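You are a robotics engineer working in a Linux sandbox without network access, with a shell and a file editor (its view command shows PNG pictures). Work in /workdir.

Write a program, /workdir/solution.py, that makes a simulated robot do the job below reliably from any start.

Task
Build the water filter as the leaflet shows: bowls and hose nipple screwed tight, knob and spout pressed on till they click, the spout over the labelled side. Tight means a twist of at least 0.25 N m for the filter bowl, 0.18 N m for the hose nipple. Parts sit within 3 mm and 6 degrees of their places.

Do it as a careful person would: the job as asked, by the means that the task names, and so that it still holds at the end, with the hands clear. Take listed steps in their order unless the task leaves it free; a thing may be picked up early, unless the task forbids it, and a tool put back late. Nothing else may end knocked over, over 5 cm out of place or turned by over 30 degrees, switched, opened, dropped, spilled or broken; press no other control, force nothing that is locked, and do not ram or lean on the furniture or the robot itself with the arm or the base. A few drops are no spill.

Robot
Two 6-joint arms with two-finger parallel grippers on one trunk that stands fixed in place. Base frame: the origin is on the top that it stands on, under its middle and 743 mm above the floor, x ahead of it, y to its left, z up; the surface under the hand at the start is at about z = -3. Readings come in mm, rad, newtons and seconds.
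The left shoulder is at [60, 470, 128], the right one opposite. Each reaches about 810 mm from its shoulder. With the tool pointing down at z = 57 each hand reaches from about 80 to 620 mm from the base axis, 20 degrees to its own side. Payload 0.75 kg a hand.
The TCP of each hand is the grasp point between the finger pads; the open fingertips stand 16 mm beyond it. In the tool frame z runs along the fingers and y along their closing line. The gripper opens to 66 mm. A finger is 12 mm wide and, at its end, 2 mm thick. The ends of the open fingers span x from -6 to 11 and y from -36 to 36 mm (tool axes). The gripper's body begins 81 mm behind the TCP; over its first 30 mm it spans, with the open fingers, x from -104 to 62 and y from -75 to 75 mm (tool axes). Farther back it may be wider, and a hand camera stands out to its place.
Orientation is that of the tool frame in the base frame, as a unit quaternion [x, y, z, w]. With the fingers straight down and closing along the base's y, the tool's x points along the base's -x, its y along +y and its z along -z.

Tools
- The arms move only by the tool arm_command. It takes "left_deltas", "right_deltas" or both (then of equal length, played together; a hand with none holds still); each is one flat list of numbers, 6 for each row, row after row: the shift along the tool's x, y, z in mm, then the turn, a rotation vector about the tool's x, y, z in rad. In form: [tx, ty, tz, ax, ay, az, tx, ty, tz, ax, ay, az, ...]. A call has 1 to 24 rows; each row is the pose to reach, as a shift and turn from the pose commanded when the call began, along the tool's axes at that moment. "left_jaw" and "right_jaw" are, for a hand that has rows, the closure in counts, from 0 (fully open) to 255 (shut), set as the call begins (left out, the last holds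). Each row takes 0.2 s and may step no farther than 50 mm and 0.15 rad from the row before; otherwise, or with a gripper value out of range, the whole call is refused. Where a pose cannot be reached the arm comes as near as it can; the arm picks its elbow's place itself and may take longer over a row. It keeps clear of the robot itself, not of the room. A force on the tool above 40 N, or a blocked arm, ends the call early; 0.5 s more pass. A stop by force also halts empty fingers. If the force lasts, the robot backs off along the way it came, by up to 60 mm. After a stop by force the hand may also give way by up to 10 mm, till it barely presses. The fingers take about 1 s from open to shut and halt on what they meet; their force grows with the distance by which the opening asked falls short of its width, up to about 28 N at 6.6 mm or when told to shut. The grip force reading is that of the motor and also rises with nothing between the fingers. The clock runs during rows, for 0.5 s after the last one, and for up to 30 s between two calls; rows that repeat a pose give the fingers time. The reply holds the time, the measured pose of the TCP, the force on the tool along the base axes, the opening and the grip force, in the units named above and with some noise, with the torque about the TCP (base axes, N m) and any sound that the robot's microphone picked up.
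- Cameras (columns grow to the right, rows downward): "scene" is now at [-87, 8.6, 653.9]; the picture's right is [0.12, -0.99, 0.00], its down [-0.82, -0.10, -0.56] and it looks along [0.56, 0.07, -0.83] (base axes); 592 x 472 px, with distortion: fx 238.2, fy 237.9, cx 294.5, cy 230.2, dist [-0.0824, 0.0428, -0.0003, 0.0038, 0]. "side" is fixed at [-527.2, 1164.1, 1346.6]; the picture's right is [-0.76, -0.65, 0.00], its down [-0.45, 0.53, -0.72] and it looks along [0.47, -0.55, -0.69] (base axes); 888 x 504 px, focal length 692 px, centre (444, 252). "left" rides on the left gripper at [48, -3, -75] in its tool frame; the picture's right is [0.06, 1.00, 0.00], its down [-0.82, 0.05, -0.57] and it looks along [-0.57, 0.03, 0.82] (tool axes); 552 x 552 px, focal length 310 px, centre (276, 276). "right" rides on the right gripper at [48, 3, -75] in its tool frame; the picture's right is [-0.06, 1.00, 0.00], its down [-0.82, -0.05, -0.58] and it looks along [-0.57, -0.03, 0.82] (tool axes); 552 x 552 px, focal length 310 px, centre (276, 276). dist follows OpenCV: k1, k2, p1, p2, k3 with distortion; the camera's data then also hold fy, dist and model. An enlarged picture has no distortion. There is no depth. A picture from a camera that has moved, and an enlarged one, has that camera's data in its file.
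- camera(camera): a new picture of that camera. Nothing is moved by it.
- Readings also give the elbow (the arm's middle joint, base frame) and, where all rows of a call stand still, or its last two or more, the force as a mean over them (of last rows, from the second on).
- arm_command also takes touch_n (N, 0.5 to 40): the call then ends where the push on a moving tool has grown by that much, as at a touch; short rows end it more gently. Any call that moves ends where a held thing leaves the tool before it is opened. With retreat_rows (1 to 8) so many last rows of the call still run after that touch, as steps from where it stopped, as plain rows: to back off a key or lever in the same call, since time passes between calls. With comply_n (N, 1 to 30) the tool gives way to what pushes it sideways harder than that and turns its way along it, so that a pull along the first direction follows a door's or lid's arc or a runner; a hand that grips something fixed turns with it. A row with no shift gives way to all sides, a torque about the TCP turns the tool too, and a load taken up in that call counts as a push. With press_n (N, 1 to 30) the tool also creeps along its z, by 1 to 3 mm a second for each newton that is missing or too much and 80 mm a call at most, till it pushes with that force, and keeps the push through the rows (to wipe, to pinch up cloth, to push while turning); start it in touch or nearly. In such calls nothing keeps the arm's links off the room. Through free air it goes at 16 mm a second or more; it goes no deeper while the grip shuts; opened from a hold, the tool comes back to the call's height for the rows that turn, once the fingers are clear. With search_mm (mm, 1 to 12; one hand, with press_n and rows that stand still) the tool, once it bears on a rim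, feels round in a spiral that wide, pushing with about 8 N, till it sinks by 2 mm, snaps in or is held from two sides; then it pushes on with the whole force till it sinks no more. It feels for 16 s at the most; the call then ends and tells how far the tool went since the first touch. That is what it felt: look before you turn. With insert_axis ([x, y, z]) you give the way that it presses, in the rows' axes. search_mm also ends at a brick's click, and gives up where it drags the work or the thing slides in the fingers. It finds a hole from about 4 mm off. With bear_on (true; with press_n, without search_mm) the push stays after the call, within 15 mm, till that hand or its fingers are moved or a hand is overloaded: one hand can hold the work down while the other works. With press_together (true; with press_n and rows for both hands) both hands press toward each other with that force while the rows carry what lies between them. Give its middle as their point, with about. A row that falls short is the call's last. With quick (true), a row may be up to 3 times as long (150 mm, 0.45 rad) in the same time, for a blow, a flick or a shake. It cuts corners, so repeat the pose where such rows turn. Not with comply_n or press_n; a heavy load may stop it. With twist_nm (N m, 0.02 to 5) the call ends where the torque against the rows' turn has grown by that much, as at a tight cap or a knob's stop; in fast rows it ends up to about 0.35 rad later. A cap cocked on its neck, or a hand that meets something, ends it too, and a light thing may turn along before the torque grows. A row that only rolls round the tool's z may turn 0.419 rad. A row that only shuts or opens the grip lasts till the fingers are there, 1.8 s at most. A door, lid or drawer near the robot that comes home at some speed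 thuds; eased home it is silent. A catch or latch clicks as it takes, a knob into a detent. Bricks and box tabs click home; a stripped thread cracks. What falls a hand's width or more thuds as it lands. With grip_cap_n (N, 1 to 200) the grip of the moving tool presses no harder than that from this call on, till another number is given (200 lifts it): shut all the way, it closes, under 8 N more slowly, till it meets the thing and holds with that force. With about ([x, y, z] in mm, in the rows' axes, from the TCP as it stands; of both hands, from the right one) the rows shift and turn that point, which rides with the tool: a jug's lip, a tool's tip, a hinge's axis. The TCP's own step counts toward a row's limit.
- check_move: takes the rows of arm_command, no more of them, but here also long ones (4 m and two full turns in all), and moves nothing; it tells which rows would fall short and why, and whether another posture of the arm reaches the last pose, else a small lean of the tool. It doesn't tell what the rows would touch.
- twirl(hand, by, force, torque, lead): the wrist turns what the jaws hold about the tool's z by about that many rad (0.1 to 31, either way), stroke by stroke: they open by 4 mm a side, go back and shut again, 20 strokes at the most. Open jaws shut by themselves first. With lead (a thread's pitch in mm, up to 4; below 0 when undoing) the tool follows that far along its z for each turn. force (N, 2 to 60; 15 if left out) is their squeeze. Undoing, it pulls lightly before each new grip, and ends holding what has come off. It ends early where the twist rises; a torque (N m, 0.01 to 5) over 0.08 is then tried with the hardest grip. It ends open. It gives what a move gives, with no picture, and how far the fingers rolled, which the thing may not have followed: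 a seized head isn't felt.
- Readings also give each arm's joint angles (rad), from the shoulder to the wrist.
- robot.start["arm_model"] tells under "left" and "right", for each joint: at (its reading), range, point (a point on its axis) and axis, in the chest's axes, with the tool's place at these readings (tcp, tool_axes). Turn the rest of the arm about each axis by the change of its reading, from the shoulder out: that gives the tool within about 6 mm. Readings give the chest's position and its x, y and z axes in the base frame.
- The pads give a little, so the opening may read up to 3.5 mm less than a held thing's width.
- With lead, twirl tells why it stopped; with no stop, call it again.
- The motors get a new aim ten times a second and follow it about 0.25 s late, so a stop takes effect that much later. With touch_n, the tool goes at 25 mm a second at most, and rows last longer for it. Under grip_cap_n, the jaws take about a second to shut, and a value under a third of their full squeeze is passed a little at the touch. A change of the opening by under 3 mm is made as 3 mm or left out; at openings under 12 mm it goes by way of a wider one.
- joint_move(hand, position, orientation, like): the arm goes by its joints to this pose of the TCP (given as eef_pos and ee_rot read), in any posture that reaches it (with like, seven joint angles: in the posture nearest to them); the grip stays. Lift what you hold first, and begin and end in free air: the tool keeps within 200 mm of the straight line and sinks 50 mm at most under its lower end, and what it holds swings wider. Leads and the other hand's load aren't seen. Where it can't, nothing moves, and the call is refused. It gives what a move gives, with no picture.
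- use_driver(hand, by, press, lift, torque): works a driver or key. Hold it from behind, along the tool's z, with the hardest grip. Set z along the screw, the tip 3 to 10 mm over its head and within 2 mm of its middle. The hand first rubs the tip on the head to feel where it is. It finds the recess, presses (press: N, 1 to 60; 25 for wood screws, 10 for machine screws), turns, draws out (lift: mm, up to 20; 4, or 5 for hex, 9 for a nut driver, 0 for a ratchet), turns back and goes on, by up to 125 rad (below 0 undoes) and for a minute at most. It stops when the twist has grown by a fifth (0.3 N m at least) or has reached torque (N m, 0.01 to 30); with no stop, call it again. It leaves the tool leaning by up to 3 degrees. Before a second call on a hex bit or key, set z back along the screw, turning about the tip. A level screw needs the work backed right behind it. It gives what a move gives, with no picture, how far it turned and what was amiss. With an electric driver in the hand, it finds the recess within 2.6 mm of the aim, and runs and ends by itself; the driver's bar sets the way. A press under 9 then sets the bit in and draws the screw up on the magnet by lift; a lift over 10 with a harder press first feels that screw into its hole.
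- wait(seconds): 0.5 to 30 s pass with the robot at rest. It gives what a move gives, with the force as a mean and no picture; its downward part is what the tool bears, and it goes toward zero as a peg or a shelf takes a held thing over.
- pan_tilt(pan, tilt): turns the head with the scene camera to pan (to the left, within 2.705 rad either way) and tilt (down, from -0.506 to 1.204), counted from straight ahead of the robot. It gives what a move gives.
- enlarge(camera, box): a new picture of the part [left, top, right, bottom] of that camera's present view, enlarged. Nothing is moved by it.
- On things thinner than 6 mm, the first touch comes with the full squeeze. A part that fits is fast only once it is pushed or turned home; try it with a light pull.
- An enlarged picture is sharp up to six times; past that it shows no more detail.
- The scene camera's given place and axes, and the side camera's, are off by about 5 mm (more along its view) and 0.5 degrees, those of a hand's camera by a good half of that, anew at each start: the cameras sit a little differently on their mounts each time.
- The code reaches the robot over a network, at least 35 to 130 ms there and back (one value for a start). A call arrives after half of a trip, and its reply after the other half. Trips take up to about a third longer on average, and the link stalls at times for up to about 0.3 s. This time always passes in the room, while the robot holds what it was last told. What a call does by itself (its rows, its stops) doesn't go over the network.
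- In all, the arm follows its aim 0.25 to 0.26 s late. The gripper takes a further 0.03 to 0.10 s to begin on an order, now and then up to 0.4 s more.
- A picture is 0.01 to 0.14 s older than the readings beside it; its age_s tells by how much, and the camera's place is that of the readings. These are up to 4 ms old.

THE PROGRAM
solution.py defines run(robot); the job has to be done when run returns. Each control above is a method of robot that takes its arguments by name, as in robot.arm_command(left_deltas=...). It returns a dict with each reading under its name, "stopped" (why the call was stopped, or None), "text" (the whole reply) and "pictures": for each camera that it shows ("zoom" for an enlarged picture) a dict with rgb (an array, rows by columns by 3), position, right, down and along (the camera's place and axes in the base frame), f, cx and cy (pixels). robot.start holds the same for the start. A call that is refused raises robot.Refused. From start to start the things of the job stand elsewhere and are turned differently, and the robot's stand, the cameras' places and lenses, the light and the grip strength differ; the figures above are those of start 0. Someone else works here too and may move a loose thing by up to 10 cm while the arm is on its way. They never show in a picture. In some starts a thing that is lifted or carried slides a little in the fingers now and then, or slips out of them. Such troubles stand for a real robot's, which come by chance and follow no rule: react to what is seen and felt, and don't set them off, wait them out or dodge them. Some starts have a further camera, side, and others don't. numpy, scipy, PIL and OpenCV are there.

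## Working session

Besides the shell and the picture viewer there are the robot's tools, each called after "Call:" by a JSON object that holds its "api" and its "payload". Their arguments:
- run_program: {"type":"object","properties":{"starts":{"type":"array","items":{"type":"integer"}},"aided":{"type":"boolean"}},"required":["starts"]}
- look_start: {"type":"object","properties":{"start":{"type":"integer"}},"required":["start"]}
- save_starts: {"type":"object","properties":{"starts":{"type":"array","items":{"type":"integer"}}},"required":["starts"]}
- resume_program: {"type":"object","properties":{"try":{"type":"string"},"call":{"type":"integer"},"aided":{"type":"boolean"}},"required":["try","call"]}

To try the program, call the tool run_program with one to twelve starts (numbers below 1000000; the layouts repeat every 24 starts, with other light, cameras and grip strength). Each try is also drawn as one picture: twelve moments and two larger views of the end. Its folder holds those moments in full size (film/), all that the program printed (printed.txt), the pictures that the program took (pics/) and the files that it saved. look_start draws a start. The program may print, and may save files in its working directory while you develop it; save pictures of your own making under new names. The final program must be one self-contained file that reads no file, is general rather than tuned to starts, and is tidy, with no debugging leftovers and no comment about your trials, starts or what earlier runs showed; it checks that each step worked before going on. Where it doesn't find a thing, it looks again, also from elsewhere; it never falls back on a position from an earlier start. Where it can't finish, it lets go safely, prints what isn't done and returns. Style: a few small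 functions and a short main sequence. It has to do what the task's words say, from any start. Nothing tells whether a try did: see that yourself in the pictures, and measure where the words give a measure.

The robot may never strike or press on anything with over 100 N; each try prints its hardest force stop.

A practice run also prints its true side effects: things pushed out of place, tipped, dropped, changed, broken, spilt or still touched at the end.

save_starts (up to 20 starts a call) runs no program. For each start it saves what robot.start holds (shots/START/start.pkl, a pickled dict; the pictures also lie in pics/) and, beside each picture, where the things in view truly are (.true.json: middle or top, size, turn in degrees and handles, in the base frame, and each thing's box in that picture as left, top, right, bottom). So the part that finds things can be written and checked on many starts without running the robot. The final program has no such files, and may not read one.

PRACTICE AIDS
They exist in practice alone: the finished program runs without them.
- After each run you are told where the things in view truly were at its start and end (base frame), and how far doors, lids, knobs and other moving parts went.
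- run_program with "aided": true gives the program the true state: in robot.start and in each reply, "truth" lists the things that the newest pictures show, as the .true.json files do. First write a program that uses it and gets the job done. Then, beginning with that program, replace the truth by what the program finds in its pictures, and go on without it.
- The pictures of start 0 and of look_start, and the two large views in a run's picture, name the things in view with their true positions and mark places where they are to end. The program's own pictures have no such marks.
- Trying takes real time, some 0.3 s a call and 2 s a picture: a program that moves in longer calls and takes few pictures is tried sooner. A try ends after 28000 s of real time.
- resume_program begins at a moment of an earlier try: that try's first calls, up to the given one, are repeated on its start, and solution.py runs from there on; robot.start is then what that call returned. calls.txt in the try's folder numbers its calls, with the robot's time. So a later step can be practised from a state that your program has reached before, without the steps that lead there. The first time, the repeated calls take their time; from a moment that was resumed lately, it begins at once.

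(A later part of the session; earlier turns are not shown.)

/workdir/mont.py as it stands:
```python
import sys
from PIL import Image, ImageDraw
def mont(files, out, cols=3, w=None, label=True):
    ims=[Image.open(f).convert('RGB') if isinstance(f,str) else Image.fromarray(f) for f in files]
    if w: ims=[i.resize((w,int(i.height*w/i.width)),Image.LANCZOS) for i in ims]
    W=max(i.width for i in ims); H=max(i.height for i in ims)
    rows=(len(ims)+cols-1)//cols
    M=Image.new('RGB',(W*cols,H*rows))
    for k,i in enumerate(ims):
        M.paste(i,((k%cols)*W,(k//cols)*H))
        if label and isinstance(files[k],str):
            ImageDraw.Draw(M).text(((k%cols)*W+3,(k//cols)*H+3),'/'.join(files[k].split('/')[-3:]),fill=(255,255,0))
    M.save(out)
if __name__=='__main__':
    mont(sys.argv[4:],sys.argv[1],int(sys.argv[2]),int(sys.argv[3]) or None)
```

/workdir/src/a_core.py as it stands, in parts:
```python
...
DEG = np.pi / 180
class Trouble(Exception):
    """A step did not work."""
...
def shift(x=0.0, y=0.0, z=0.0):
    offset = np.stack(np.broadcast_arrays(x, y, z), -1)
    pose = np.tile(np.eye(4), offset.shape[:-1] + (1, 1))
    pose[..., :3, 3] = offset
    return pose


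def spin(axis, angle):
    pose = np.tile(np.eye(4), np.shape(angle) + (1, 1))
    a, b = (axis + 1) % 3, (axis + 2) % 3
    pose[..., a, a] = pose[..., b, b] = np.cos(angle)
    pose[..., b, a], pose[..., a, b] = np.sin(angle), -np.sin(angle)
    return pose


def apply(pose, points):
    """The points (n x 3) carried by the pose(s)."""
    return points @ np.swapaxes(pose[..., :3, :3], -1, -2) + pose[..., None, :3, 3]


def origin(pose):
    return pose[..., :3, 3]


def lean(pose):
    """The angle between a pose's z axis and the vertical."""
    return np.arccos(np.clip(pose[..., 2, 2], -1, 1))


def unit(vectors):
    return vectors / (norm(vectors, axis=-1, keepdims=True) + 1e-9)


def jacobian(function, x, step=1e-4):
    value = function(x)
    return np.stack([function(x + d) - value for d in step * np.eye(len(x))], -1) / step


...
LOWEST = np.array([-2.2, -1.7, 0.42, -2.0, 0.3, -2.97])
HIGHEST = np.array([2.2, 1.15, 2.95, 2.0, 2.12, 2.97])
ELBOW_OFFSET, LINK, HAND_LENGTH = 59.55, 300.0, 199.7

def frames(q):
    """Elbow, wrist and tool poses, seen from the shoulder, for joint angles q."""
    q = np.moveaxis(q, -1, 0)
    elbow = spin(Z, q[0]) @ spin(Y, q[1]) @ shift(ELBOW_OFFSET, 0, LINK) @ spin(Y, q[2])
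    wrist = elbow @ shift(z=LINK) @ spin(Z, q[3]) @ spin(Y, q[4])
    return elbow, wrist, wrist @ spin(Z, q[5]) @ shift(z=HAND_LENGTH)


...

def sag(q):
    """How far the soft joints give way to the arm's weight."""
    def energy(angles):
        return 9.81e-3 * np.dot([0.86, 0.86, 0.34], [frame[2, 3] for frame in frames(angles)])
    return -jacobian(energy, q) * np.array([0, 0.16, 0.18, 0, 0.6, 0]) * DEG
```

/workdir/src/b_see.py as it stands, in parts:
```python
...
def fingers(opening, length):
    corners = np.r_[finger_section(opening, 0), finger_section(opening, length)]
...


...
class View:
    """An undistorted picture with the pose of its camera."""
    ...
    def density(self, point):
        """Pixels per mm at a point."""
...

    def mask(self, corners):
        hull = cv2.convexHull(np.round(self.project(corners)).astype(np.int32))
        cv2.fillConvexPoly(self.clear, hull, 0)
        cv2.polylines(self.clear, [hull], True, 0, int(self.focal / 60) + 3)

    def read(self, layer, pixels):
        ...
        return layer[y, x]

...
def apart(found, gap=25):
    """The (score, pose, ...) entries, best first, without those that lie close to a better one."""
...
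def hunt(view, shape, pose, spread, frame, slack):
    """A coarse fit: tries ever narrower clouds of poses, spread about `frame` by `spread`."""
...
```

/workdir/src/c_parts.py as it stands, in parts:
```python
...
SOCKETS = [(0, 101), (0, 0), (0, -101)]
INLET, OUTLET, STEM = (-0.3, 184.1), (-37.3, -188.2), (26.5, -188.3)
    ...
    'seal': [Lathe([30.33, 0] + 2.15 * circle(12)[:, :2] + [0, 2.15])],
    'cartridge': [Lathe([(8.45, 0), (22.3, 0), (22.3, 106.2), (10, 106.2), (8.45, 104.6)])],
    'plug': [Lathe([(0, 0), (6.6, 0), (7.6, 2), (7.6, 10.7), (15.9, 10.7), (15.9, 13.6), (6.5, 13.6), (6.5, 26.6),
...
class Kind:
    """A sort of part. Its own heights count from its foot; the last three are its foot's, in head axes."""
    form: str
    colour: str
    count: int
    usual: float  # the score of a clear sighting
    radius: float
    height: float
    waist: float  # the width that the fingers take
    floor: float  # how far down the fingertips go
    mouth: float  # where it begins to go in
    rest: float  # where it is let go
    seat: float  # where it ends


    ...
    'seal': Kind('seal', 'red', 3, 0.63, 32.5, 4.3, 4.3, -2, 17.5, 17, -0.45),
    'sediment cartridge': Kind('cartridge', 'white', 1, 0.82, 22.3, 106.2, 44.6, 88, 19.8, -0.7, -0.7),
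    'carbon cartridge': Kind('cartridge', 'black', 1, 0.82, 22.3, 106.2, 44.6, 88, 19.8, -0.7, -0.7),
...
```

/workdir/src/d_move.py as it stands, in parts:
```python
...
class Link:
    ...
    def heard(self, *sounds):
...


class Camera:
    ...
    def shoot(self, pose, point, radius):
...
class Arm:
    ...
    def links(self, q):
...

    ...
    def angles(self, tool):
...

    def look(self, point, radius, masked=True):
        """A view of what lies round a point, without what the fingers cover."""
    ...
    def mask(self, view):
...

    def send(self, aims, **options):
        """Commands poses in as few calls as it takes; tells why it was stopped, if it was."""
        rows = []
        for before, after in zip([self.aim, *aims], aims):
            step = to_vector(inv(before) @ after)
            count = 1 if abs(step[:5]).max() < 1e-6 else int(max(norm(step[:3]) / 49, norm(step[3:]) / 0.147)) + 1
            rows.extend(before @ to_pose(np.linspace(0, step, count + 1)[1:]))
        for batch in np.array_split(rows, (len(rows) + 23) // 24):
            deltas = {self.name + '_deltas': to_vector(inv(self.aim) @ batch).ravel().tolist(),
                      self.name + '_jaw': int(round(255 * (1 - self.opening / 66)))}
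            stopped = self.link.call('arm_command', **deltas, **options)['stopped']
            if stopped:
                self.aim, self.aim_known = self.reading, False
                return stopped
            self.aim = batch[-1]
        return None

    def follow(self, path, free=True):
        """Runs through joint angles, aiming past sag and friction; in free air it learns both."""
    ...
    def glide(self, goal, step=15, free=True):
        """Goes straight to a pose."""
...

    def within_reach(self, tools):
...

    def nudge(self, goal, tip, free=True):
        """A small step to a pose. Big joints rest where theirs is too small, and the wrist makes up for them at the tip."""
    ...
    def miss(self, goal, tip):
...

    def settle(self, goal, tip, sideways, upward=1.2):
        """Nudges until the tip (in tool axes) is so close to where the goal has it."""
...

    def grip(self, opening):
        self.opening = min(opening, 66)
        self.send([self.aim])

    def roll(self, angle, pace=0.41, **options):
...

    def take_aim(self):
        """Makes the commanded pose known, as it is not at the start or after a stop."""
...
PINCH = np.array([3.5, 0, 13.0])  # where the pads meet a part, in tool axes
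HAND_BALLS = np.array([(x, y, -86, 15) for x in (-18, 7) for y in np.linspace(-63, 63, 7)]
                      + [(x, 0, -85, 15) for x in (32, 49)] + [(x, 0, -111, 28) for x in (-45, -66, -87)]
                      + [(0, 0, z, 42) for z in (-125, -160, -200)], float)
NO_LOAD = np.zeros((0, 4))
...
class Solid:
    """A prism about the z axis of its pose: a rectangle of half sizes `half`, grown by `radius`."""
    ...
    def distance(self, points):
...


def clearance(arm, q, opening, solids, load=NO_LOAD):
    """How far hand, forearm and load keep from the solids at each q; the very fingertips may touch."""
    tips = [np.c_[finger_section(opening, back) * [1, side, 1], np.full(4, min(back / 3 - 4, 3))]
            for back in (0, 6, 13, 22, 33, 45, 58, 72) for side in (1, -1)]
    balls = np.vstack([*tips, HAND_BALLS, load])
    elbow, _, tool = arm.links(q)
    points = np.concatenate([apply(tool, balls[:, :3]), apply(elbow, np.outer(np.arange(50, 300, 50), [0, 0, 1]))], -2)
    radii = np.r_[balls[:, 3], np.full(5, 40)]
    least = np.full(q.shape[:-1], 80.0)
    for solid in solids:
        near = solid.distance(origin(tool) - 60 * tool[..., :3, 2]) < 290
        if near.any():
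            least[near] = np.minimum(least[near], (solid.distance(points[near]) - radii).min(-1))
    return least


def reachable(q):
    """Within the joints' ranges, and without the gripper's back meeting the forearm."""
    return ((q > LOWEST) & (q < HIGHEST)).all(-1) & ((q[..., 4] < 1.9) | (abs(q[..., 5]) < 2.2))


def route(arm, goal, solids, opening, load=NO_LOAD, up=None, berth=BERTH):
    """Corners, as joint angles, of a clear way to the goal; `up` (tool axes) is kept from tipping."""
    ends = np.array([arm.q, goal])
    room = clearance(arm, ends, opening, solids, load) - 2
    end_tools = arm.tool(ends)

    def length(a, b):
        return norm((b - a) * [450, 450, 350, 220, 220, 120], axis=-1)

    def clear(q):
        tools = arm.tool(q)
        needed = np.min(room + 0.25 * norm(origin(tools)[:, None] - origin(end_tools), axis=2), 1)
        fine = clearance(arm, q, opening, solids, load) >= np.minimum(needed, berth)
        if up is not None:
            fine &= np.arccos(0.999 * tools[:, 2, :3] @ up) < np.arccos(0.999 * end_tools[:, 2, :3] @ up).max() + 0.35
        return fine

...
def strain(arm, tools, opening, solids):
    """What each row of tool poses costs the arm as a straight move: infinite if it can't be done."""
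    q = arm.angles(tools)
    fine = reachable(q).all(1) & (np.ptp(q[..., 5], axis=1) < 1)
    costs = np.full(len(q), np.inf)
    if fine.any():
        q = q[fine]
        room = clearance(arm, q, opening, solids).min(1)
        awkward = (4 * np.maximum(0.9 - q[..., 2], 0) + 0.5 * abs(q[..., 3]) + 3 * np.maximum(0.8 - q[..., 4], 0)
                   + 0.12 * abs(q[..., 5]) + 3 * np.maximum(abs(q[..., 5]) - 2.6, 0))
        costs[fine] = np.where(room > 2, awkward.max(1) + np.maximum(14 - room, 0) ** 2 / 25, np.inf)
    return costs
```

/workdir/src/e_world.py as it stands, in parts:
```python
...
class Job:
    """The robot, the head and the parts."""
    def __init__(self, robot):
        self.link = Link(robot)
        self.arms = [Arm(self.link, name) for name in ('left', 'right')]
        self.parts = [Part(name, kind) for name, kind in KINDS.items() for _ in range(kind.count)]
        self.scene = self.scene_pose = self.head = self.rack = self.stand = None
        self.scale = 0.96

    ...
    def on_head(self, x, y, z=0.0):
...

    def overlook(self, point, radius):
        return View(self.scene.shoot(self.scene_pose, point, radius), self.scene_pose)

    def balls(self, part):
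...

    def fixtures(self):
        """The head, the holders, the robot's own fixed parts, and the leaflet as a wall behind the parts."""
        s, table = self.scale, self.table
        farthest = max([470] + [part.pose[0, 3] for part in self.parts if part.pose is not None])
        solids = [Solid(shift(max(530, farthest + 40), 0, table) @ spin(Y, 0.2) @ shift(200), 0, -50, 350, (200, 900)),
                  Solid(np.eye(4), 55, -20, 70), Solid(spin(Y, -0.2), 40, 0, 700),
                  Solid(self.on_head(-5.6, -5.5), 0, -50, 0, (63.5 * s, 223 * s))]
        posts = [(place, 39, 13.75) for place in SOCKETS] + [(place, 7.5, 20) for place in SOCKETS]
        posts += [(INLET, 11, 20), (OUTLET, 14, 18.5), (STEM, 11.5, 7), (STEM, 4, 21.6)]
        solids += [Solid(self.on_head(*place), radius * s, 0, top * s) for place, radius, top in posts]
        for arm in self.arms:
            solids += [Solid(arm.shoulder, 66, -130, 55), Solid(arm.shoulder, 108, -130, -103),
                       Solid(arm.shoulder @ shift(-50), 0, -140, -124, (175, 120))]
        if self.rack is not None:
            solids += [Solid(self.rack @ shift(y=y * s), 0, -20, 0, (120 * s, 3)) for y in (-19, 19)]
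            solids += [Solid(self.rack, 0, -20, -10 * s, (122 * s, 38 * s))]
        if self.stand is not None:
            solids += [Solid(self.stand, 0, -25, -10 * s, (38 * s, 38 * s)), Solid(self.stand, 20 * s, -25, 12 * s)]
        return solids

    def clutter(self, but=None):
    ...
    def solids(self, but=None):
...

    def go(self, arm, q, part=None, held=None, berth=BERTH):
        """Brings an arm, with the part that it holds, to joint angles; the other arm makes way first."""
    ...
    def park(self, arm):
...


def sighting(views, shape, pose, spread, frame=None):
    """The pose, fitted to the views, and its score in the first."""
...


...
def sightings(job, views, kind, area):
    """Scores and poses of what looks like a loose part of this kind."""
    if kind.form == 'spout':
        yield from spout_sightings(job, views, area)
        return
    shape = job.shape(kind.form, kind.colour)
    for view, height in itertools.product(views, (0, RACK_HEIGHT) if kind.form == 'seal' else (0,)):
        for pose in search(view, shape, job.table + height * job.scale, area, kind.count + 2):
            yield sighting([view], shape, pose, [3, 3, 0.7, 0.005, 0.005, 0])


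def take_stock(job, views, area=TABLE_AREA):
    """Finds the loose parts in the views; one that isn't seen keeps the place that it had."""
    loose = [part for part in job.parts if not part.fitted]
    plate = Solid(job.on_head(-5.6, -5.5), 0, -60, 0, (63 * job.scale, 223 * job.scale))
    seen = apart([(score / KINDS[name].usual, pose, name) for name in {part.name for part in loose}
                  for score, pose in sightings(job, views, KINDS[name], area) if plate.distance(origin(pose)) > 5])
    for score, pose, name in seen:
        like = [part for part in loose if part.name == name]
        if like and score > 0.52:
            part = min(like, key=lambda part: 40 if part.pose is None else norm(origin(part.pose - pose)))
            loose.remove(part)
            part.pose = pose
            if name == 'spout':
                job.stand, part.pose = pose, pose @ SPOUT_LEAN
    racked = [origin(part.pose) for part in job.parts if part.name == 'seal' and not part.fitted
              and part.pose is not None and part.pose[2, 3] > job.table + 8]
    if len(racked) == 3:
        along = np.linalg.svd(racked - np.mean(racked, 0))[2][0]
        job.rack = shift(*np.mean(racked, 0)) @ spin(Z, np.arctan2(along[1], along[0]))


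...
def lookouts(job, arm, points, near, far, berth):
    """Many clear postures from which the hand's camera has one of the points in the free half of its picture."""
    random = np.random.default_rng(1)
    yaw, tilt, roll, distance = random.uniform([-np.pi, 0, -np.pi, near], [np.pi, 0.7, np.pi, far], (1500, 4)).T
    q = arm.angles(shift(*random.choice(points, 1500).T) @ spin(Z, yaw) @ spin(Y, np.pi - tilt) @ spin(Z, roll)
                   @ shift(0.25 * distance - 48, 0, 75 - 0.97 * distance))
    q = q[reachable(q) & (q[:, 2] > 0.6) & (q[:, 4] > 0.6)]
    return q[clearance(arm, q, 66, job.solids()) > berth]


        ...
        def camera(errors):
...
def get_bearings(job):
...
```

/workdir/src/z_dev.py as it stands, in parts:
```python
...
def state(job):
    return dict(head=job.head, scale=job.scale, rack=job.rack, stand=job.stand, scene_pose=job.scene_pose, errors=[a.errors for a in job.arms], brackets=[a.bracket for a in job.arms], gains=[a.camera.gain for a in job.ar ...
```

View /workdir/runs/015_start25/film.png

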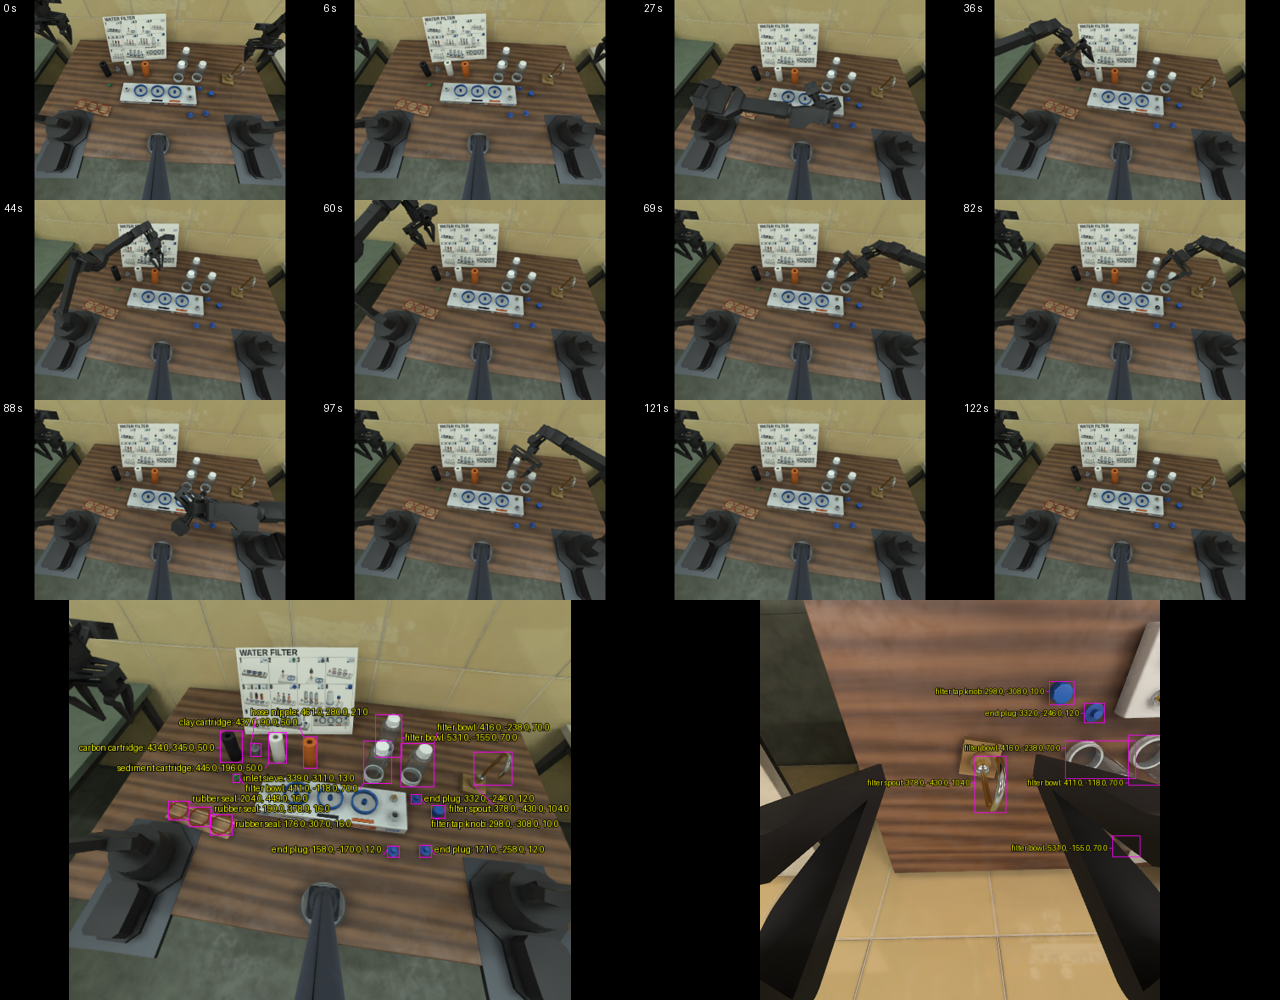

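```bash
cd /workdir && python3 - <<'EOF'
import re
def sub(path, old, new):
    s = open(path).read(); assert s.count(old) == 1, (path, old, s.count(old)); open(path, 'w').write(s.replace(old, new))
sub('src/a_core.py', '''def sag(q):
    """How far the soft joints give way to the arm's weight."""
    def energy(angles):
        return 9.81e-3 * np.dot([0.86, 0.86, 0.34], [frame[2, 3] for frame in frames(angles)])
    return -jacobian(energy, q) * np.array([0, 0.16, 0.18, 0, 0.6, 0]) * DEG
''', '''def sag(q, load=0.0):
    """How far the soft joints give way to the arm's weight and to a load, in N, at the tool."""
    def energy(angles):
        return 1e-3 * np.dot([8.4, 8.4, 3.3 + load], [frame[2, 3] for frame in frames(angles)])
    return -jacobian(energy, q) * SOFTNESS
''')
sub('src/a_core.py', '''ELBOW_OFFSET, LINK''', '''SOFTNESS = np.array([0, 0.16, 0.18, 0.2, 0.6, 0]) * DEG  # per N m
ELBOW_OFFSET, LINK''') if False else None
s = open('src/a_core.py').read()
s = s.replace("ELBOW_OFFSET, LINK, HAND_LENGTH =", "SOFTNESS = np.array([0, 0.16, 0.18, 0.2, 0.6, 0]) * DEG  # per N m\nELBOW_OFFSET, LINK, HAND_LENGTH =")
open('src/a_core.py', 'w').write(s)

sub('src/d_move.py', '''def clearance(arm, q, opening, solids, load=NO_LOAD):
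    """How far hand, forearm and load keep from the solids at each q; the very fingertips may touch."""''',
'''def clearances(arm, q, opening, solids, load=NO_LOAD):
    """How far hand, forearm and load keep from each solid at each q; the very fingertips may touch."""''')
sub('src/d_move.py', '''    least = np.full(q.shape[:-1], 80.0)
    for solid in solids:
        near = solid.distance(origin(tool) - 60 * tool[..., :3, 2]) < 290
        if near.any():
            least[near] = np.minimum(least[near], (solid.distance(points[near]) - radii).min(-1))
    return least


def reachable(q):
    """Within the joints' ranges, and without the gripper's back meeting the forearm."""
    return ((q > LOWEST) & (q < HIGHEST)).all(-1) & ((q[..., 4] < 1.9) | (abs(q[..., 5]) < 2.2))
''', '''    room = np.full(q.shape[:-1] + (len(solids),), 80.0)
    for k, solid in enumerate(solids):
        near = solid.distance(origin(tool) - 60 * tool[..., :3, 2]) < 290
        if near.any():
            room[near, k] = (solid.distance(points[near]) - radii).min(-1)
    return room


def reachable(q):
    return ((q > LOWEST) & (q < HIGHEST)).all(-1)
''')
sub('src/d_move.py', "room = clearance(arm, ends, opening, solids, load) - 2", "room = clearances(arm, ends, opening, solids, load) - 2")
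sub('src/d_move.py', '''        needed = np.min(room + 0.25 * norm(origin(tools)[:, None] - origin(end_tools), axis=2), 1)
        fine = clearance(arm, q, opening, solids, load) >= np.minimum(needed, berth)
''', '''        needed = np.min(room + 0.25 * norm(origin(tools)[:, None] - origin(end_tools), axis=2, keepdims=True), 1)
        fine = (clearances(arm, q, opening, solids, load) >= np.minimum(needed, berth)).all(1)
''')
sub('src/d_move.py', '''        room = clearance(arm, q, opening, solids).min(1)
''', '''        room = clearances(arm, q, opening, solids).min(1)
''')
sub('src/d_move.py', '''np.where(room > 2, awkward.max(1) + np.maximum(14 - room, 0) ** 2 / 25, np.inf)''',
 '''np.where(room.min(1) > 1, awkward.max(1) + (np.maximum(14 - room, 0) ** 2).sum(1) / 25, np.inf)''')
sub('src/d_move.py', '''    def grip(self, opening):''', '''    def push(self, q, force):
        """Bears straight down with about this force, from a posture in touch."""
        give = sag(q, force) - sag(q)
        way = np.sign(give) * (abs(give) > self.LEAST_STEP)
        return self.send([self.shoulder @ frames(q + give - sag(q) - self.droop + self.friction * way)[2]])

    def grip(self, opening):''')
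sub('src/e_world.py', "return q[clearance(arm, q, 66, job.solids()) > berth]", "return q[clearances(arm, q, 66, job.solids()).min(1) > berth]")
sub('src/e_world.py', "Solid(arm.shoulder, 66, -130, 55), Solid(arm.shoulder, 108, -130, -103)", "Solid(arm.shoulder, 95, -130, 45), Solid(arm.shoulder, 120, -130, -90)")
sub('src/e_world.py', '''            yield sighting([view], shape, pose, [3, 3, 0.7, 0.005, 0.005, 0])
''', '''            score, pose = sighting([view], shape, pose, [3, 3, 0.7, 0.005, 0.005, 0])
            yield score * (1.2 if height and job.rack is None else 1), pose
''')
sub('src/e_world.py', '''        return View(self.scene.shoot(self.scene_pose, point, radius), self.scene_pose)
''', '''        """A view from the robot's head of what lies round a point, without what the arms cover."""
        view = View(self.scene.shoot(self.scene_pose, point, radius), self.scene_pose)
        for arm in self.arms:
            for corners in arm.hulls():
                view.mask(corners)
        return view
''')
sub('src/d_move.py', '''    def send(self, aims, **options):''', '''    def hulls(self):
        """Sets of points that enclose the arm, piece by piece."""
        elbow, wrist, tool = self.links(self.q)
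        star = unit(np.array(list(itertools.product((-1, 0, 1), repeat=3))))
        joints = origin(np.array([self.shoulder, elbow, wrist, tool @ shift(z=-130)]))
        return ([np.vstack([a + 48 * star, b + 48 * star]) for a, b in zip(joints, joints[1:])]
                + [apply(tool, ball[:3] + (ball[3] + 3) * star) for ball in HAND_BALLS]
                + [apply(tool, finger.corners) for finger in fingers(self.gap, 75).pieces])

    def send(self, aims, **options):''')
sub('src/b_see.py', "int(self.focal / 60) + 3)", "int(1.6 * self.density(corners[0])) + 3)")
EOF
cat > src/f_handle.py <<'EOF'


# ------------------------------------------------------------------ taking and placing

HOVER = 50
TURNS = spin(Z, np.arange(24) * 15 * DEG)
LYING_DOUBT = np.array([4, 4, 1.5, 0.01, 0.01, 0])
PLACED_DOUBT = np.array([1.5, 1.5, 3, 0.04, 0.04, 0])
HELD_DOUBT = np.array([2, 0.5, 2, 0.025, 0.08, 0])


def holds(job, part):
    """The poses, in tool axes, in which a part may be held, and what each costs."""
    kind = part.kind
    sides = [-30.33, 30.33] if kind.form == 'seal' else [0]
    turns = np.r_[-135:-40:15, 45:140:15] * DEG if kind.form == 'spout' else [0]
    tilt, side, turn = np.array(list(itertools.product(np.arange(-0.6, 1.25, 0.15), sides, turns))).T
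    height = kind.floor * job.scale + 4 * np.cos(tilt) + 5.1 * abs(np.sin(tilt))
    held = inv(spin(Z, turn) @ shift(0, side * job.scale, height) @ spin(Y, np.pi - tilt) @ shift(*-PINCH))
    balls = job.balls(part)
    gaps = norm(apply(held, balls[:, :3])[:, :, None] - HAND_BALLS[:, :3], axis=3) - balls[:, 3:] - HAND_BALLS[:, 3]
    clear = gaps.min((1, 2)) > 7
    costs = 1.5 * abs(tilt - 0.1) + (3 * np.cos(turn) ** 2 if kind.form == 'spout' else 0)
    return held[clear], costs[clear]


def jaw_room(job, part):
    """The opening with which the fingers come to a part and leave it."""
    return min(part.kind.waist * job.scale + (11 if part.kind.form == 'seal' else 18), 66)


def easiest(job, arm, part, pose, held, rise):
    """For each hold, the cost of the easiest way to take or leave the part at a pose, and how it is turned for that."""
    turns = TURNS[:1] if part.kind.form == 'spout' else TURNS
    tools = pose @ turns @ inv(held)[:, None]
    stations = ([tools @ shift(z=-back) for back in (0, HOVER / 2, HOVER)] + [shift(z=up) @ tools for up in (rise / 2, rise)])
    costs = strain(arm, np.stack(stations, 2).reshape(-1, 5, 4, 4), jaw_room(job, part), job.solids(part))
    costs = costs.reshape(len(held), -1)
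    return costs.min(1), turns[costs.argmin(1)]


def rise(job, part, pose):
    """How far the part has to go up from a pose to be free."""
    if job.plate().distance(origin(pose) * [1, 1, 0]) < 0:
        return max(job.head[2, 3] + part.kind.top * job.scale - pose[2, 3], 0) + 14
    return 35


def plan(job, part, source, goal):
    """The cheapest way for one hand to move the part from one pose to another: cost, arm, hold and first turn."""
    held, costs = holds(job, part)
    plans = []
    for arm in job.arms:
        taking, turns = easiest(job, arm, part, source, held, rise(job, part, source))
        total = costs + taking
        if np.isfinite(total).any():
            total += easiest(job, arm, part, goal, held, rise(job, part, goal))[0]
        plans.append((total.min(), arm, held[total.argmin()], turns[total.argmin()]))
    return min(plans, key=lambda entry: entry[0])


def free_spots(job, part, near):
    """A few upright poses on open table, the roomiest near a point first."""
    grid = np.mgrid[90:480:15.0, -450:451:15.0, job.table + 5:job.table + 6].reshape(3, -1).T
    room = np.min([solid.distance(grid) for solid in job.clutter(part)], 0) - part.kind.radius
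    merits = np.minimum(room, 55) - 0.15 * norm((grid - near)[:, :2] * [0.4, 1], axis=1)
    spots = apart([(merit, shift(*spot[:2], job.table)) for merit, spot in zip(merits[room > 20], grid[room > 20])], 60)
    return [pose for _, pose in spots[:6]]


def examine(job, arm, part, doubt, frame=None):
    """Measures a part's pose, which is known within `doubt` about `frame`."""
    kind, shape = part.kind, job.shape(part.kind.form, part.kind.colour)
    middle = origin(part.pose @ shift(z=kind.height * job.scale / 2))
    size = job.scale * (kind.radius + 0.4 * kind.height) + 2.5 * doubt[0] + 6
    views = [arm.look(middle, size)]
    if kind.form == 'spout':
        views, doubt = [job.overlook(middle, 1.4 * size), *views], doubt + [0, 0, 0, 0, 0, 0.05]
    for view in views:
        view.blockers = job.blockers(part)
    frame = part.pose if frame is None else frame
    guesses = [part.pose, hunt(views[0], shape, part.pose, doubt, frame, max(doubt[0], 2))]
    score, pose = max((sighting(views, shape, guess, doubt, frame) for guess in guesses), key=lambda fit: fit[0])
    if score < 0.2:
        raise Trouble(f'the {part.name} is not where it should be')
    part.pose = pose


def measure_hold(job, arm, part, held):
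    """How the part sits in the hand now."""
    if abs(arm.gap + 1 - part.kind.waist * job.scale) > 2.6 + 0.05 * part.kind.waist:
        raise Trouble(f'the {part.name} is not in the hand')
    part.pose = arm.pose @ held
    doubt = HELD_DOUBT + ([0, 0, 0, 0.03, 0, 0.03] if part.kind.form == 'seal' else 0)
    examine(job, arm, part, doubt, arm.pose @ shift(*PINCH))
    return inv(arm.pose) @ part.pose


def approach(job, arm, tool, opening):
    """Brings the empty hand to hover behind a pose."""
    arm.opening = opening
    job.go(arm, arm.within_reach(tool @ shift(z=-HOVER)))


def take(job, arm, part, held, turn):
    approach(job, arm, part.pose @ turn @ inv(held), max(jaw_room(job, part), 40))
    examine(job, arm, part, LYING_DOUBT)
    tool = part.pose @ turn @ inv(held)
    arm.opening = jaw_room(job, part)
    near = tool @ shift(z=-min(part.kind.height - part.kind.floor + 6, 24))
    arm.glide(near, 10)
    arm.settle(near, PINCH, 1.0, 2)
    arm.glide(tool, 8, free=False)
    if norm(arm.miss(tool, PINCH)) > 4:
        raise Trouble(f'the fingers do not get round the {part.name}')
    arm.settle(tool, PINCH, 0.9, 0.9)
    arm.grip(0)
    arm.glide(shift(z=rise(job, part, part.pose)) @ tool, 10, free=False)
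    return measure_hold(job, arm, part, held)


def lower(arm, goal, held, height):
    """Lowers the held part onto a pose from so far above it; tells how far above it stopped."""
    tip = origin(held)
    for up in np.linspace(height, -0.5, int(height / 3) + 2)[1:]:
        tool = goal @ shift(z=up) @ inv(held)
        arm.nudge(tool, tip, free=False)
        if arm.miss(tool, tip)[2] > 2.2:
            break
    return arm.miss(goal @ inv(held), tip)[2]


def put(job, arm, part, held, goal, depth):
    """Carries the part over its goal and lowers it through the last `depth`, in which it has little play."""
    above = rise(job, part, goal)
    (cost,), (turn,) = easiest(job, arm, part, goal, held[None], above)
    if not np.isfinite(cost):
        raise Trouble(f'the {part.name} cannot be put down as it is held')
    goal = goal @ turn
    job.go(arm, arm.angles(goal @ shift(z=above) @ inv(held)), part, held)
    for _ in range(4):
        for height in [above - 8, depth + 4] if above - depth > 30 else [depth + 3]:
            held = measure_hold(job, arm, part, held)
            tool = goal @ shift(z=height) @ inv(held)
            arm.glide(tool, 12)
            arm.settle(tool, origin(held), 0.45)
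        if above - depth > 30:
            held = measure_hold(job, arm, part, held)
            arm.settle(goal @ shift(z=height) @ inv(held), origin(held), 0.45)
        if lower(arm, goal, held, height) < 2:
            return held
        above = depth + 10
        arm.glide(goal @ shift(z=above) @ inv(held), 6, free=False)
    raise Trouble(f'the {part.name} does not go in')


def leave(job, arm, part):
    """Lets go, backs off and sees where the part has come to rest."""
    arm.follow([arm.q], free=False)
    arm.grip(jaw_room(job, part))
    tool = arm.pose
    arm.glide(tool @ shift(z=-HOVER / 2), 10, free=False)
    arm.opening = max(arm.opening, 40)
    arm.glide(tool @ shift(z=-HOVER))
    examine(job, arm, part, PLACED_DOUBT)
EOF
cat > src/g_job.py <<'EOF'


# ------------------------------------------------------------------ the steps

STEPS = ([('sieve', INLET), ('nipple', INLET)] + [('seal', socket) for socket in SOCKETS]
         + [(f'{filling} cartridge', socket) for filling, socket in zip(('sediment', 'carbon', 'clay'), SOCKETS)]
         + [(name, socket) for name in ('plug', 'bowl') for socket in SOCKETS] + [('knob', STEM), ('spout', OUTLET)])
TWISTS = {'nipple': 0.18, 'bowl': 0.25}
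PITCHES = {'nipple': 2.0, 'bowl': 3.0}


def target(job, part, place, height):
    """The part's pose at a height over its place; a plug goes by the cartridge under it."""
    pose = job.on_head(*place, height) @ spin(Z, np.pi)
    if part.name == 'plug':
        tops = [origin(other.pose @ shift(z=100 * job.scale)) for other in job.parts if other.kind.form == 'cartridge']
        pose[:2, 3] = min(tops, key=lambda top: norm(top - origin(pose)))[:2]
    return pose


def proud(job, part, place):
    """How far the part stands above its seat; infinite if it is beside it or crooked."""
    offset = origin(inv(target(job, part, place, part.kind.seat)) @ part.pose)
    return offset[2] if norm(offset[:2]) < 3 and lean(part.pose) < (15 if part.name == 'seal' else 5) * DEG else np.inf


def move(job, part, goal, depth):
    cost, arm, held, turn = plan(job, part, part.pose, goal)
    held = put(job, arm, part, take(job, arm, part, held, turn), goal, depth)
    part.pose = arm.pose @ held
    return arm


def choose(job, name, place):
    """The loose part to use next, which is first handed across by way of the table if no arm reaches both ends."""
    loose = sorted((part for part in job.parts if part.name == name and not part.fitted and part.pose is not None),
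                   key=lambda part: -part.pose[1, 3])
    for part in loose:
        goal = target(job, part, place, part.kind.rest)
        if np.isfinite(plan(job, part, part.pose, goal)[0]):
            return part
    for part in loose:
        for spot in free_spots(job, part, np.array([150, 0, 0])):
            if np.isfinite(plan(job, part, part.pose, spot)[0] + plan(job, part, spot, goal)[0]):
                leave(job, move(job, part, spot, 0), part)
                return part
    raise Trouble(f'no {name} is within reach')


def best_hand(job, tools, opening, part):
    """The arm and the tool pose, out of several, that are easiest to come to."""
    stations = np.stack([tools, tools @ shift(z=-HOVER)], 1)
    costs = np.array([strain(arm, stations, opening, job.solids(part)) for arm in job.arms]) - 3 * lean(tools)
    if not np.isfinite(costs).any():
        raise Trouble(f'no hand gets to the {part.name}')
    side, best = np.unravel_index(costs.argmin(), costs.shape)
    return job.arms[side], tools[best]


def tamp(job, part, place):
    """Pats a seal flat with both fingertips, where it stands highest and opposite."""
    opening = 57.5 * job.scale
    high = np.arctan2(part.pose[1, 2], part.pose[0, 2]) + np.pi / 2
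    over = (shift(*origin(job.on_head(*place, 20))) @ spin(Z, high + np.array([0, np.pi, 0.3, np.pi + 0.3]))[:, None]
            @ spin(Y, np.pi - np.array([0, 0.3, -0.3])) @ shift(-3.5, 0, -17)).reshape(-1, 4, 4)
    arm, tool = best_hand(job, over, opening, part)
    approach(job, arm, tool, opening)
    arm.glide(tool)
    arm.settle(tool, PINCH, 0.6)
    arm.glide(shift(z=-16.5 * job.scale) @ tool, 4, free=False)
    arm.push(arm.angles(shift(z=-16.5 * job.scale) @ tool), 4)
    arm.opening -= 6
    arm.glide(tool, 6, free=False)
    arm.glide(tool @ shift(z=-HOVER))
    part.pose = target(job, part, place, part.kind.seat)
    examine(job, arm, part, PLACED_DOUBT)


def screw(job, part, place):
    """Turns a part in, stroke by stroke, until two strokes in a row end at more than the twist asked for."""
    kind, opening = part.kind, part.kind.waist * job.scale + 10
    seated = job.on_head(*place, kind.seat + kind.floor) @ spin(Y, np.pi) @ shift(z=-17)
    height = proud(job, part, place)
    arm = min(job.arms, key=lambda arm: norm(origin(arm.shoulder - seated)))

    def wound_back(up):
        return arm.tool(np.r_[arm.angles(shift(z=up) @ seated)[:5], -2.85])

    arm.opening = opening
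    job.go(arm, arm.within_reach(wound_back(height + 26)))
    arm.settle(wound_back(height + 22), PINCH, 1.0, 2)
    arm.glide(wound_back(height), 8)
    stops = 0
    for _ in range(9):
        arm.settle(wound_back(height), PINCH, 0.6)
        arm.grip(0)
        q = arm.q
        arm.push(q, 6)
        stopped = arm.roll(1.5 if stops else 5.7, 0.1 if stops else 0.41, twist_nm=TWISTS[part.name] + 0.06)
        if job.link.heard('crack'):
            raise Trouble(f'the thread of the {part.name} has cracked')
        stops = stops + 1 if stopped else 0
        height = max(height - (arm.q - q)[5] / (2 * np.pi) * PITCHES[part.name], 0)
        arm.opening = opening
        arm.follow([arm.q], free=False)
        arm.take_aim()
        if stops == 2:
            break
        arm.roll((q - arm.q)[5])
    part.pose = target(job, part, place, kind.seat)
    arm.opening = 66
    arm.glide(shift(z=26) @ arm.pose, 10)
    examine(job, arm, part, PLACED_DOUBT)
    if stops < 2:
        raise Trouble(f'the {part.name} does not get tight')


def press_home(job, arm, part):
    q = arm.q
    for force in range(6, 60, 4):
        stopped = arm.push(q, force)
        if job.link.heard('snap', 'click'):
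            return
        if stopped:
            break
    raise Trouble(f'the {part.name} did not click')


def press(job, part, place):
    """Presses on a part's top with the shut fingers."""
    top = job.on_head(*place, part.kind.rest + part.kind.height)
    tools = (top @ TURNS[:, None] @ spin(Y, np.pi - np.array([0, 0.15, 0.3])) @ shift(-3.5, 0, -17)).reshape(-1, 4, 4)
    arm, tool = best_hand(job, tools, 8, part)
    approach(job, arm, tool, 8)
    arm.glide(shift(z=5) @ tool)
    arm.settle(shift(z=5) @ tool, PINCH, 1.0)
    arm.glide(tool, 3, free=False)
    press_home(job, arm, part)
    arm.glide(tool @ shift(z=-10), 5, free=False)
    arm.opening = 40
    arm.glide(tool @ shift(z=-HOVER))
    examine(job, arm, part, PLACED_DOUBT)


def fit(job, name, place):
    part = choose(job, name, place)
    kind = part.kind
    arm = move(job, part, target(job, part, place, kind.rest), (kind.mouth - kind.rest) * job.scale)
    if name == 'spout':
        press_home(job, arm, part)
    part.pose = target(job, part, place, kind.seat if name == 'seal' else kind.rest)
    leave(job, arm, part)
    if proud(job, part, place) > max(kind.rest - kind.seat, 0) + 3:
        raise Trouble(f'the {name} is not in its place')
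    if name == 'seal':
        for _ in range(3):
            if proud(job, part, place) + 30 * lean(part.pose) > 1.8:
                tamp(job, part, place)
    elif name in TWISTS:
        screw(job, part, place)
    elif name == 'knob':
        press(job, part, place)
    part.fitted = True


def run(robot):
    job = Job(robot)
    get_bearings(job)
    for name, place in STEPS:
        fit(job, name, place)
    for arm in job.arms:
        job.park(arm)
EOF
python3 - <<'EOF'
def sub(path, old, new):
    s = open(path).read(); assert s.count(old) == 1, (path, old, s.count(old)); open(path, 'w').write(s.replace(old, new))
import os; os.chdir('/workdir')
sub('src/e_world.py', '''    def fixtures(self):''', '''    def blockers(self, part):
        """What may hide some of a part."""
        near = [other for other in self.parts if other is not part and other.pose is not None
                and norm(origin(other.pose - part.pose)[:2]) < 130]
        return [(self.shape('head'), self.head)] + [(self.shape(other.kind.form), other.pose) for other in near]

    def plate(self):
        return Solid(self.on_head(-5.6, -5.5), 0, -60, 0, (63.5 * self.scale, 223 * self.scale))

    def fixtures(self):''')
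sub('src/e_world.py', '''Solid(spin(Y, -0.2), 40, 0, 700),
                  Solid(self.on_head(-5.6, -5.5), 0, -50, 0, (63.5 * s, 223 * s))]''', '''Solid(spin(Y, -0.2), 40, 0, 700), self.plate()]''')
sub('src/e_world.py', '''    plate = Solid(job.on_head(-5.6, -5.5), 0, -60, 0, (63 * job.scale, 223 * job.scale))
''', '')
sub('src/e_world.py', "if plate.distance(origin(pose)) > 5])", "if job.plate().distance(origin(pose)) > 5])")
s = open('src/c_parts.py').read()
i = s.index('    mouth: float')
s = s[:i].replace('the last three', 'the last four') + '''    top: float  # where it is clear of all that stands in its place
    mouth: float  # where it begins to go in
    rest: float  # where it is let go
    seat: float  # where it ends


KINDS = {
    'sieve': Kind('sieve', 'green', 1, 0.53, 10.4, 28.3, 9.4, 19.6, 19.9, 19.9, 5.1, 5.1),
    'nipple': Kind('nipple', 'grey', 1, 0.52, 15.8, 47.2, 31.6, 10, 33.4, 23, 17, 11.1),
    'seal': Kind('seal', 'red', 3, 0.63, 32.5, 4.3, 4.3, -1.8, 19.8, 17, 17, -0.45),
    'sediment cartridge': Kind('cartridge', 'white', 1, 0.82, 22.3, 106.2, 44.6, 88, 19.8, 19.8, -0.7, -0.7),
    'carbon cartridge': Kind('cartridge', 'black', 1, 0.82, 22.3, 106.2, 44.6, 88, 19.8, 19.8, -0.7, -0.7),
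    'clay cartridge': Kind('cartridge', 'orange', 1, 0.78, 22.3, 106.2, 44.6, 88, 19.8, 19.8, -0.7, -0.7),
    'plug': Kind('plug', 'blue', 3, 0.62, 15.9, 26.6, 13, 15.6, 105.5, 105.5, 94.8, 94.8),
    'bowl': Kind('bowl', 'white', 3, 0.8, 33.5, 148.7, 41, 133, 121.4, 13.75, 10.3, 3.3),
    'knob': Kind('knob', 'blue', 1, 0.87, 15.9, 22.7, 31.8, 9, 21.6, 21.6, 10.2, 9.2),
    'spout': Kind('spout', '', 1, 0.5, 13, 178, 10.6, 40.5, 18.5, 18.5, 6, 3.5),
}
'''
open('src/c_parts.py', 'w').write(s)
EOF
cat > build.sh <<'EOF'
#!/bin/sh
cd /workdir/src; cat a_core.py b_see.py c_parts.py d_move.py e_world.py f_handle.py g_job.py "$@" > ../solution.py
EOF
cat > dev/lib.py <<'EOF'
import os; os.environ['OMP_NUM_THREADS']='1'; os.environ['OPENBLAS_NUM_THREADS']='1'
import pickle, sys, re, glob, time, numpy as np
sys.path.insert(0,'/workdir')
for _f in sorted(glob.glob('/workdir/src/[a-w]_*.py')): exec(compile(open(_f).read(), _f, 'exec'))
np.set_printoptions(precision=2, suppress=True, linewidth=200)
from mont import mont
class FakeRobot:
    class Refused(Exception): pass
    start = pickle.load(open('/workdir/shots/0/start.pkl','rb'))
def restore(job, st):
    job.head, job.scale, job.rack, job.stand, job.scene_pose = (st[k] for k in ('head','scale','rack','stand','scene_pose'))
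    for a,e,b,g in zip(job.arms, st['errors'], st['brackets'], st['gains']): a.errors, a.bracket, a.camera.gain = e, b, g
    for p,(pose,fitted) in zip(job.parts, st['parts']): p.pose, p.fitted = pose, fitted
    return job
def load(run): return pickle.load(open(glob.glob('/workdir/runs/%s/log.pkl' % run)[0],'rb'))
def sub(path, old, new):
    path = glob.glob('/workdir/src/%s*.py' % path)[0]
    s = open(path).read(); assert s.count(old) == 1, (path, old, s.count(old)); open(path, 'w').write(s.replace(old, new))
EOF
python3 - <<'EOF'
import pickle
t=pickle.load(open('/workdir/runs/014_start25/tiles.pkl','rb'))
print(t[0][1][:2]); 
import glob; print(glob.glob('/workdir/shots/0/*'), glob.glob('/workdir/shots/0/pics/*'))
EOF
cat dev/t_survey.py | head -60
```

```text
[{'name': 'rubber seal', 'centre': [204.0, 449.0, 16.0], 'size': [62.0, 62.0, 4.0], 'yaw': -101.0, 'tilt': 0, 'foot_top_z': [14.0, 18.0]}, {'name': 'sediment cartridge', 'centre': [445.0, 196.0, 50.0], 'size': [43.0, 43.0, 102.0], 'yaw': -84.0, 'tilt': 0, 'foot_top_z': [-1.0, 101.0]}]
['/workdir/shots/0/start.pkl', '/workdir/shots/0/pics'] ['/workdir/shots/0/pics/000_scene.png', '/workdir/shots/0/pics/000_left.json', '/workdir/shots/0/pics/000_left.png', '/workdir/shots/0/pics/000_side.true.json', '/workdir/shots/0/pics/000_scene.json', '/workdir/shots/0/pics/000_scene.true.json', '/workdir/shots/0/pics/000_right.true.json', '/workdir/shots/0/pics/000_right.png', '/workdir/shots/0/pics/000_left.true.json', '/workdir/shots/0/pics/000_side.json', '/workdir/shots/0/pics/000_right.json', '/workdir/shots/0/pics/000_side.png']
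import pickle,sys,time,glob
for f in ('a_core','b_see','c_parts'): exec(open(f'/workdir/src/{f}.py').read())
np.set_printoptions(precision=2,suppress=True,linewidth=200)
def camera_pose(p):
    C=shift(*p['position']); C[:3,:3]=Rotation.from_matrix(np.c_[p['right'],p['down'],p['along']]).as_matrix(); return C
K={'sieve':('sieve','green',1),'nipple':('nipple','grey',1),'seal':('seal','red',3),'sediment':('cartridge','white',1),'carbon':('cartridge','black',1),'clay':('cartridge','orange',1),'plug':('plug','blue',3),'bowl':('bowl','white',3),'knob':('knob','blue',1)}
AREA=(50,580,-620,700)
def find_head(views):
    ring=Shape(PIECES['socket'],'blue',.96)
    found=apart([(match(v,ring,p[None],1.5)[0],p) for v in views for p in search(v,ring,34,(150,450,-350,400),5)],50)[:6]
    a,b,c=min(itertools.permutations([origin(p) for s,p in found],3),key=lambda t:norm(t[0]+t[2]-2*t[1])+abs(norm(t[0]-t[2])-194)/2+50*(t[0][1]<t[2][1]))
    scale=norm(a-c)/202; pose=shift(*(a+b+c)/3)@spin(Z,np.arctan2(*(a-c)[1::-1])-np.pi/2)
    V=[v for v in views if v.read(v.clear,v.project(b))]
    pose,q=refine(V,Shape(PIECES['head'],'blue',scale),pose,np.array([5,5,8,.005,.005,.03]),reaches=(5,3,2,1.2,1))
    eye=origin(views[0].pose); k=(-4-eye[2])/(pose[2,3]-HEAD_HEIGHT*scale-eye[2]); scale*=k
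    return shift(*eye+k*(origin(pose)-eye))@spin(Z,np.arctan2(pose[1,0],pose[0,0])),scale,q
if __name__=='__main__':
  for n in map(int,sys.argv[1:]):
    D=pickle.load(open(f'/workdir/runs/014_start{n}/tiles.pkl','rb')); V=[View(p,camera_pose(p)) for p,t in D[:8]]; t0=time.time()
    truth={(t['name'],tuple(t['centre'])) for p,T in D for t in T}
    H,scale,q=find_head(V); table=H[2,3]-HEAD_HEIGHT*scale; out=f'{n} head {origin(H)} s{scale:.3f} q{q:.2f} |'
    for name,(pc,col,cnt) in K.items():
        S=Shape(PIECES[pc],col,scale); F=[]
        for v in V:
            for p in search(v,S,table+(16.8 if name=='seal' else 0),AREA,cnt+2):
                p,q=refine([v],S,p,np.array([3,3,1,.005,.005,0]),reaches=(2.5,1.5,1)); F.append((q*match(v,S,p[None],.7)[0],p,q))
        F=apart(F); T=np.array([c[:2] for nm,c in truth if name in nm]); ok=[len(T) and norm(T-origin(f[1])[:2],axis=1).min()<16 for f in F]
        good=[f[0] for f,o in zip(F,ok) if o]; bad=[f for f,o in zip(F,ok) if not o]
        out+=f' {name[:4]} {len(good)}:{min(good,default=0):.2f}/{bad[0][0] if bad else 0:.2f}'+('%s'%origin(bad[0][1])[:2].round() if bad and bad[0][0]>.6*min(good,default=0) else '')
    print(out,'%.0fs'%(time.time()-t0),flush=True)
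def draw(v,S,p,size=300,half=None):
    P,_=v.outline(S,p); uv=v.project(apply(p,P)); lo,hi=uv.min(0),uv.max(0); m=(lo+hi)/2; h=half or (hi-lo).max()*.65; k=size/2/h
    im=cv2.warpAffine(np.clip(v.rgb,0,255).astype(np.uint8),np.array([[k,0,size/2-m[0]*k],[0,k,size/2-m[1]*k]]),(size,size))
    for u,c in zip((uv-m)*k+size/2,v.read(v.clear,uv)): cv2.circle(im,tuple(np.round(u*16).astype(int)),14,(0,255,0) if c else (255,0,255),-1,cv2.LINE_AA,4)
    return im
```

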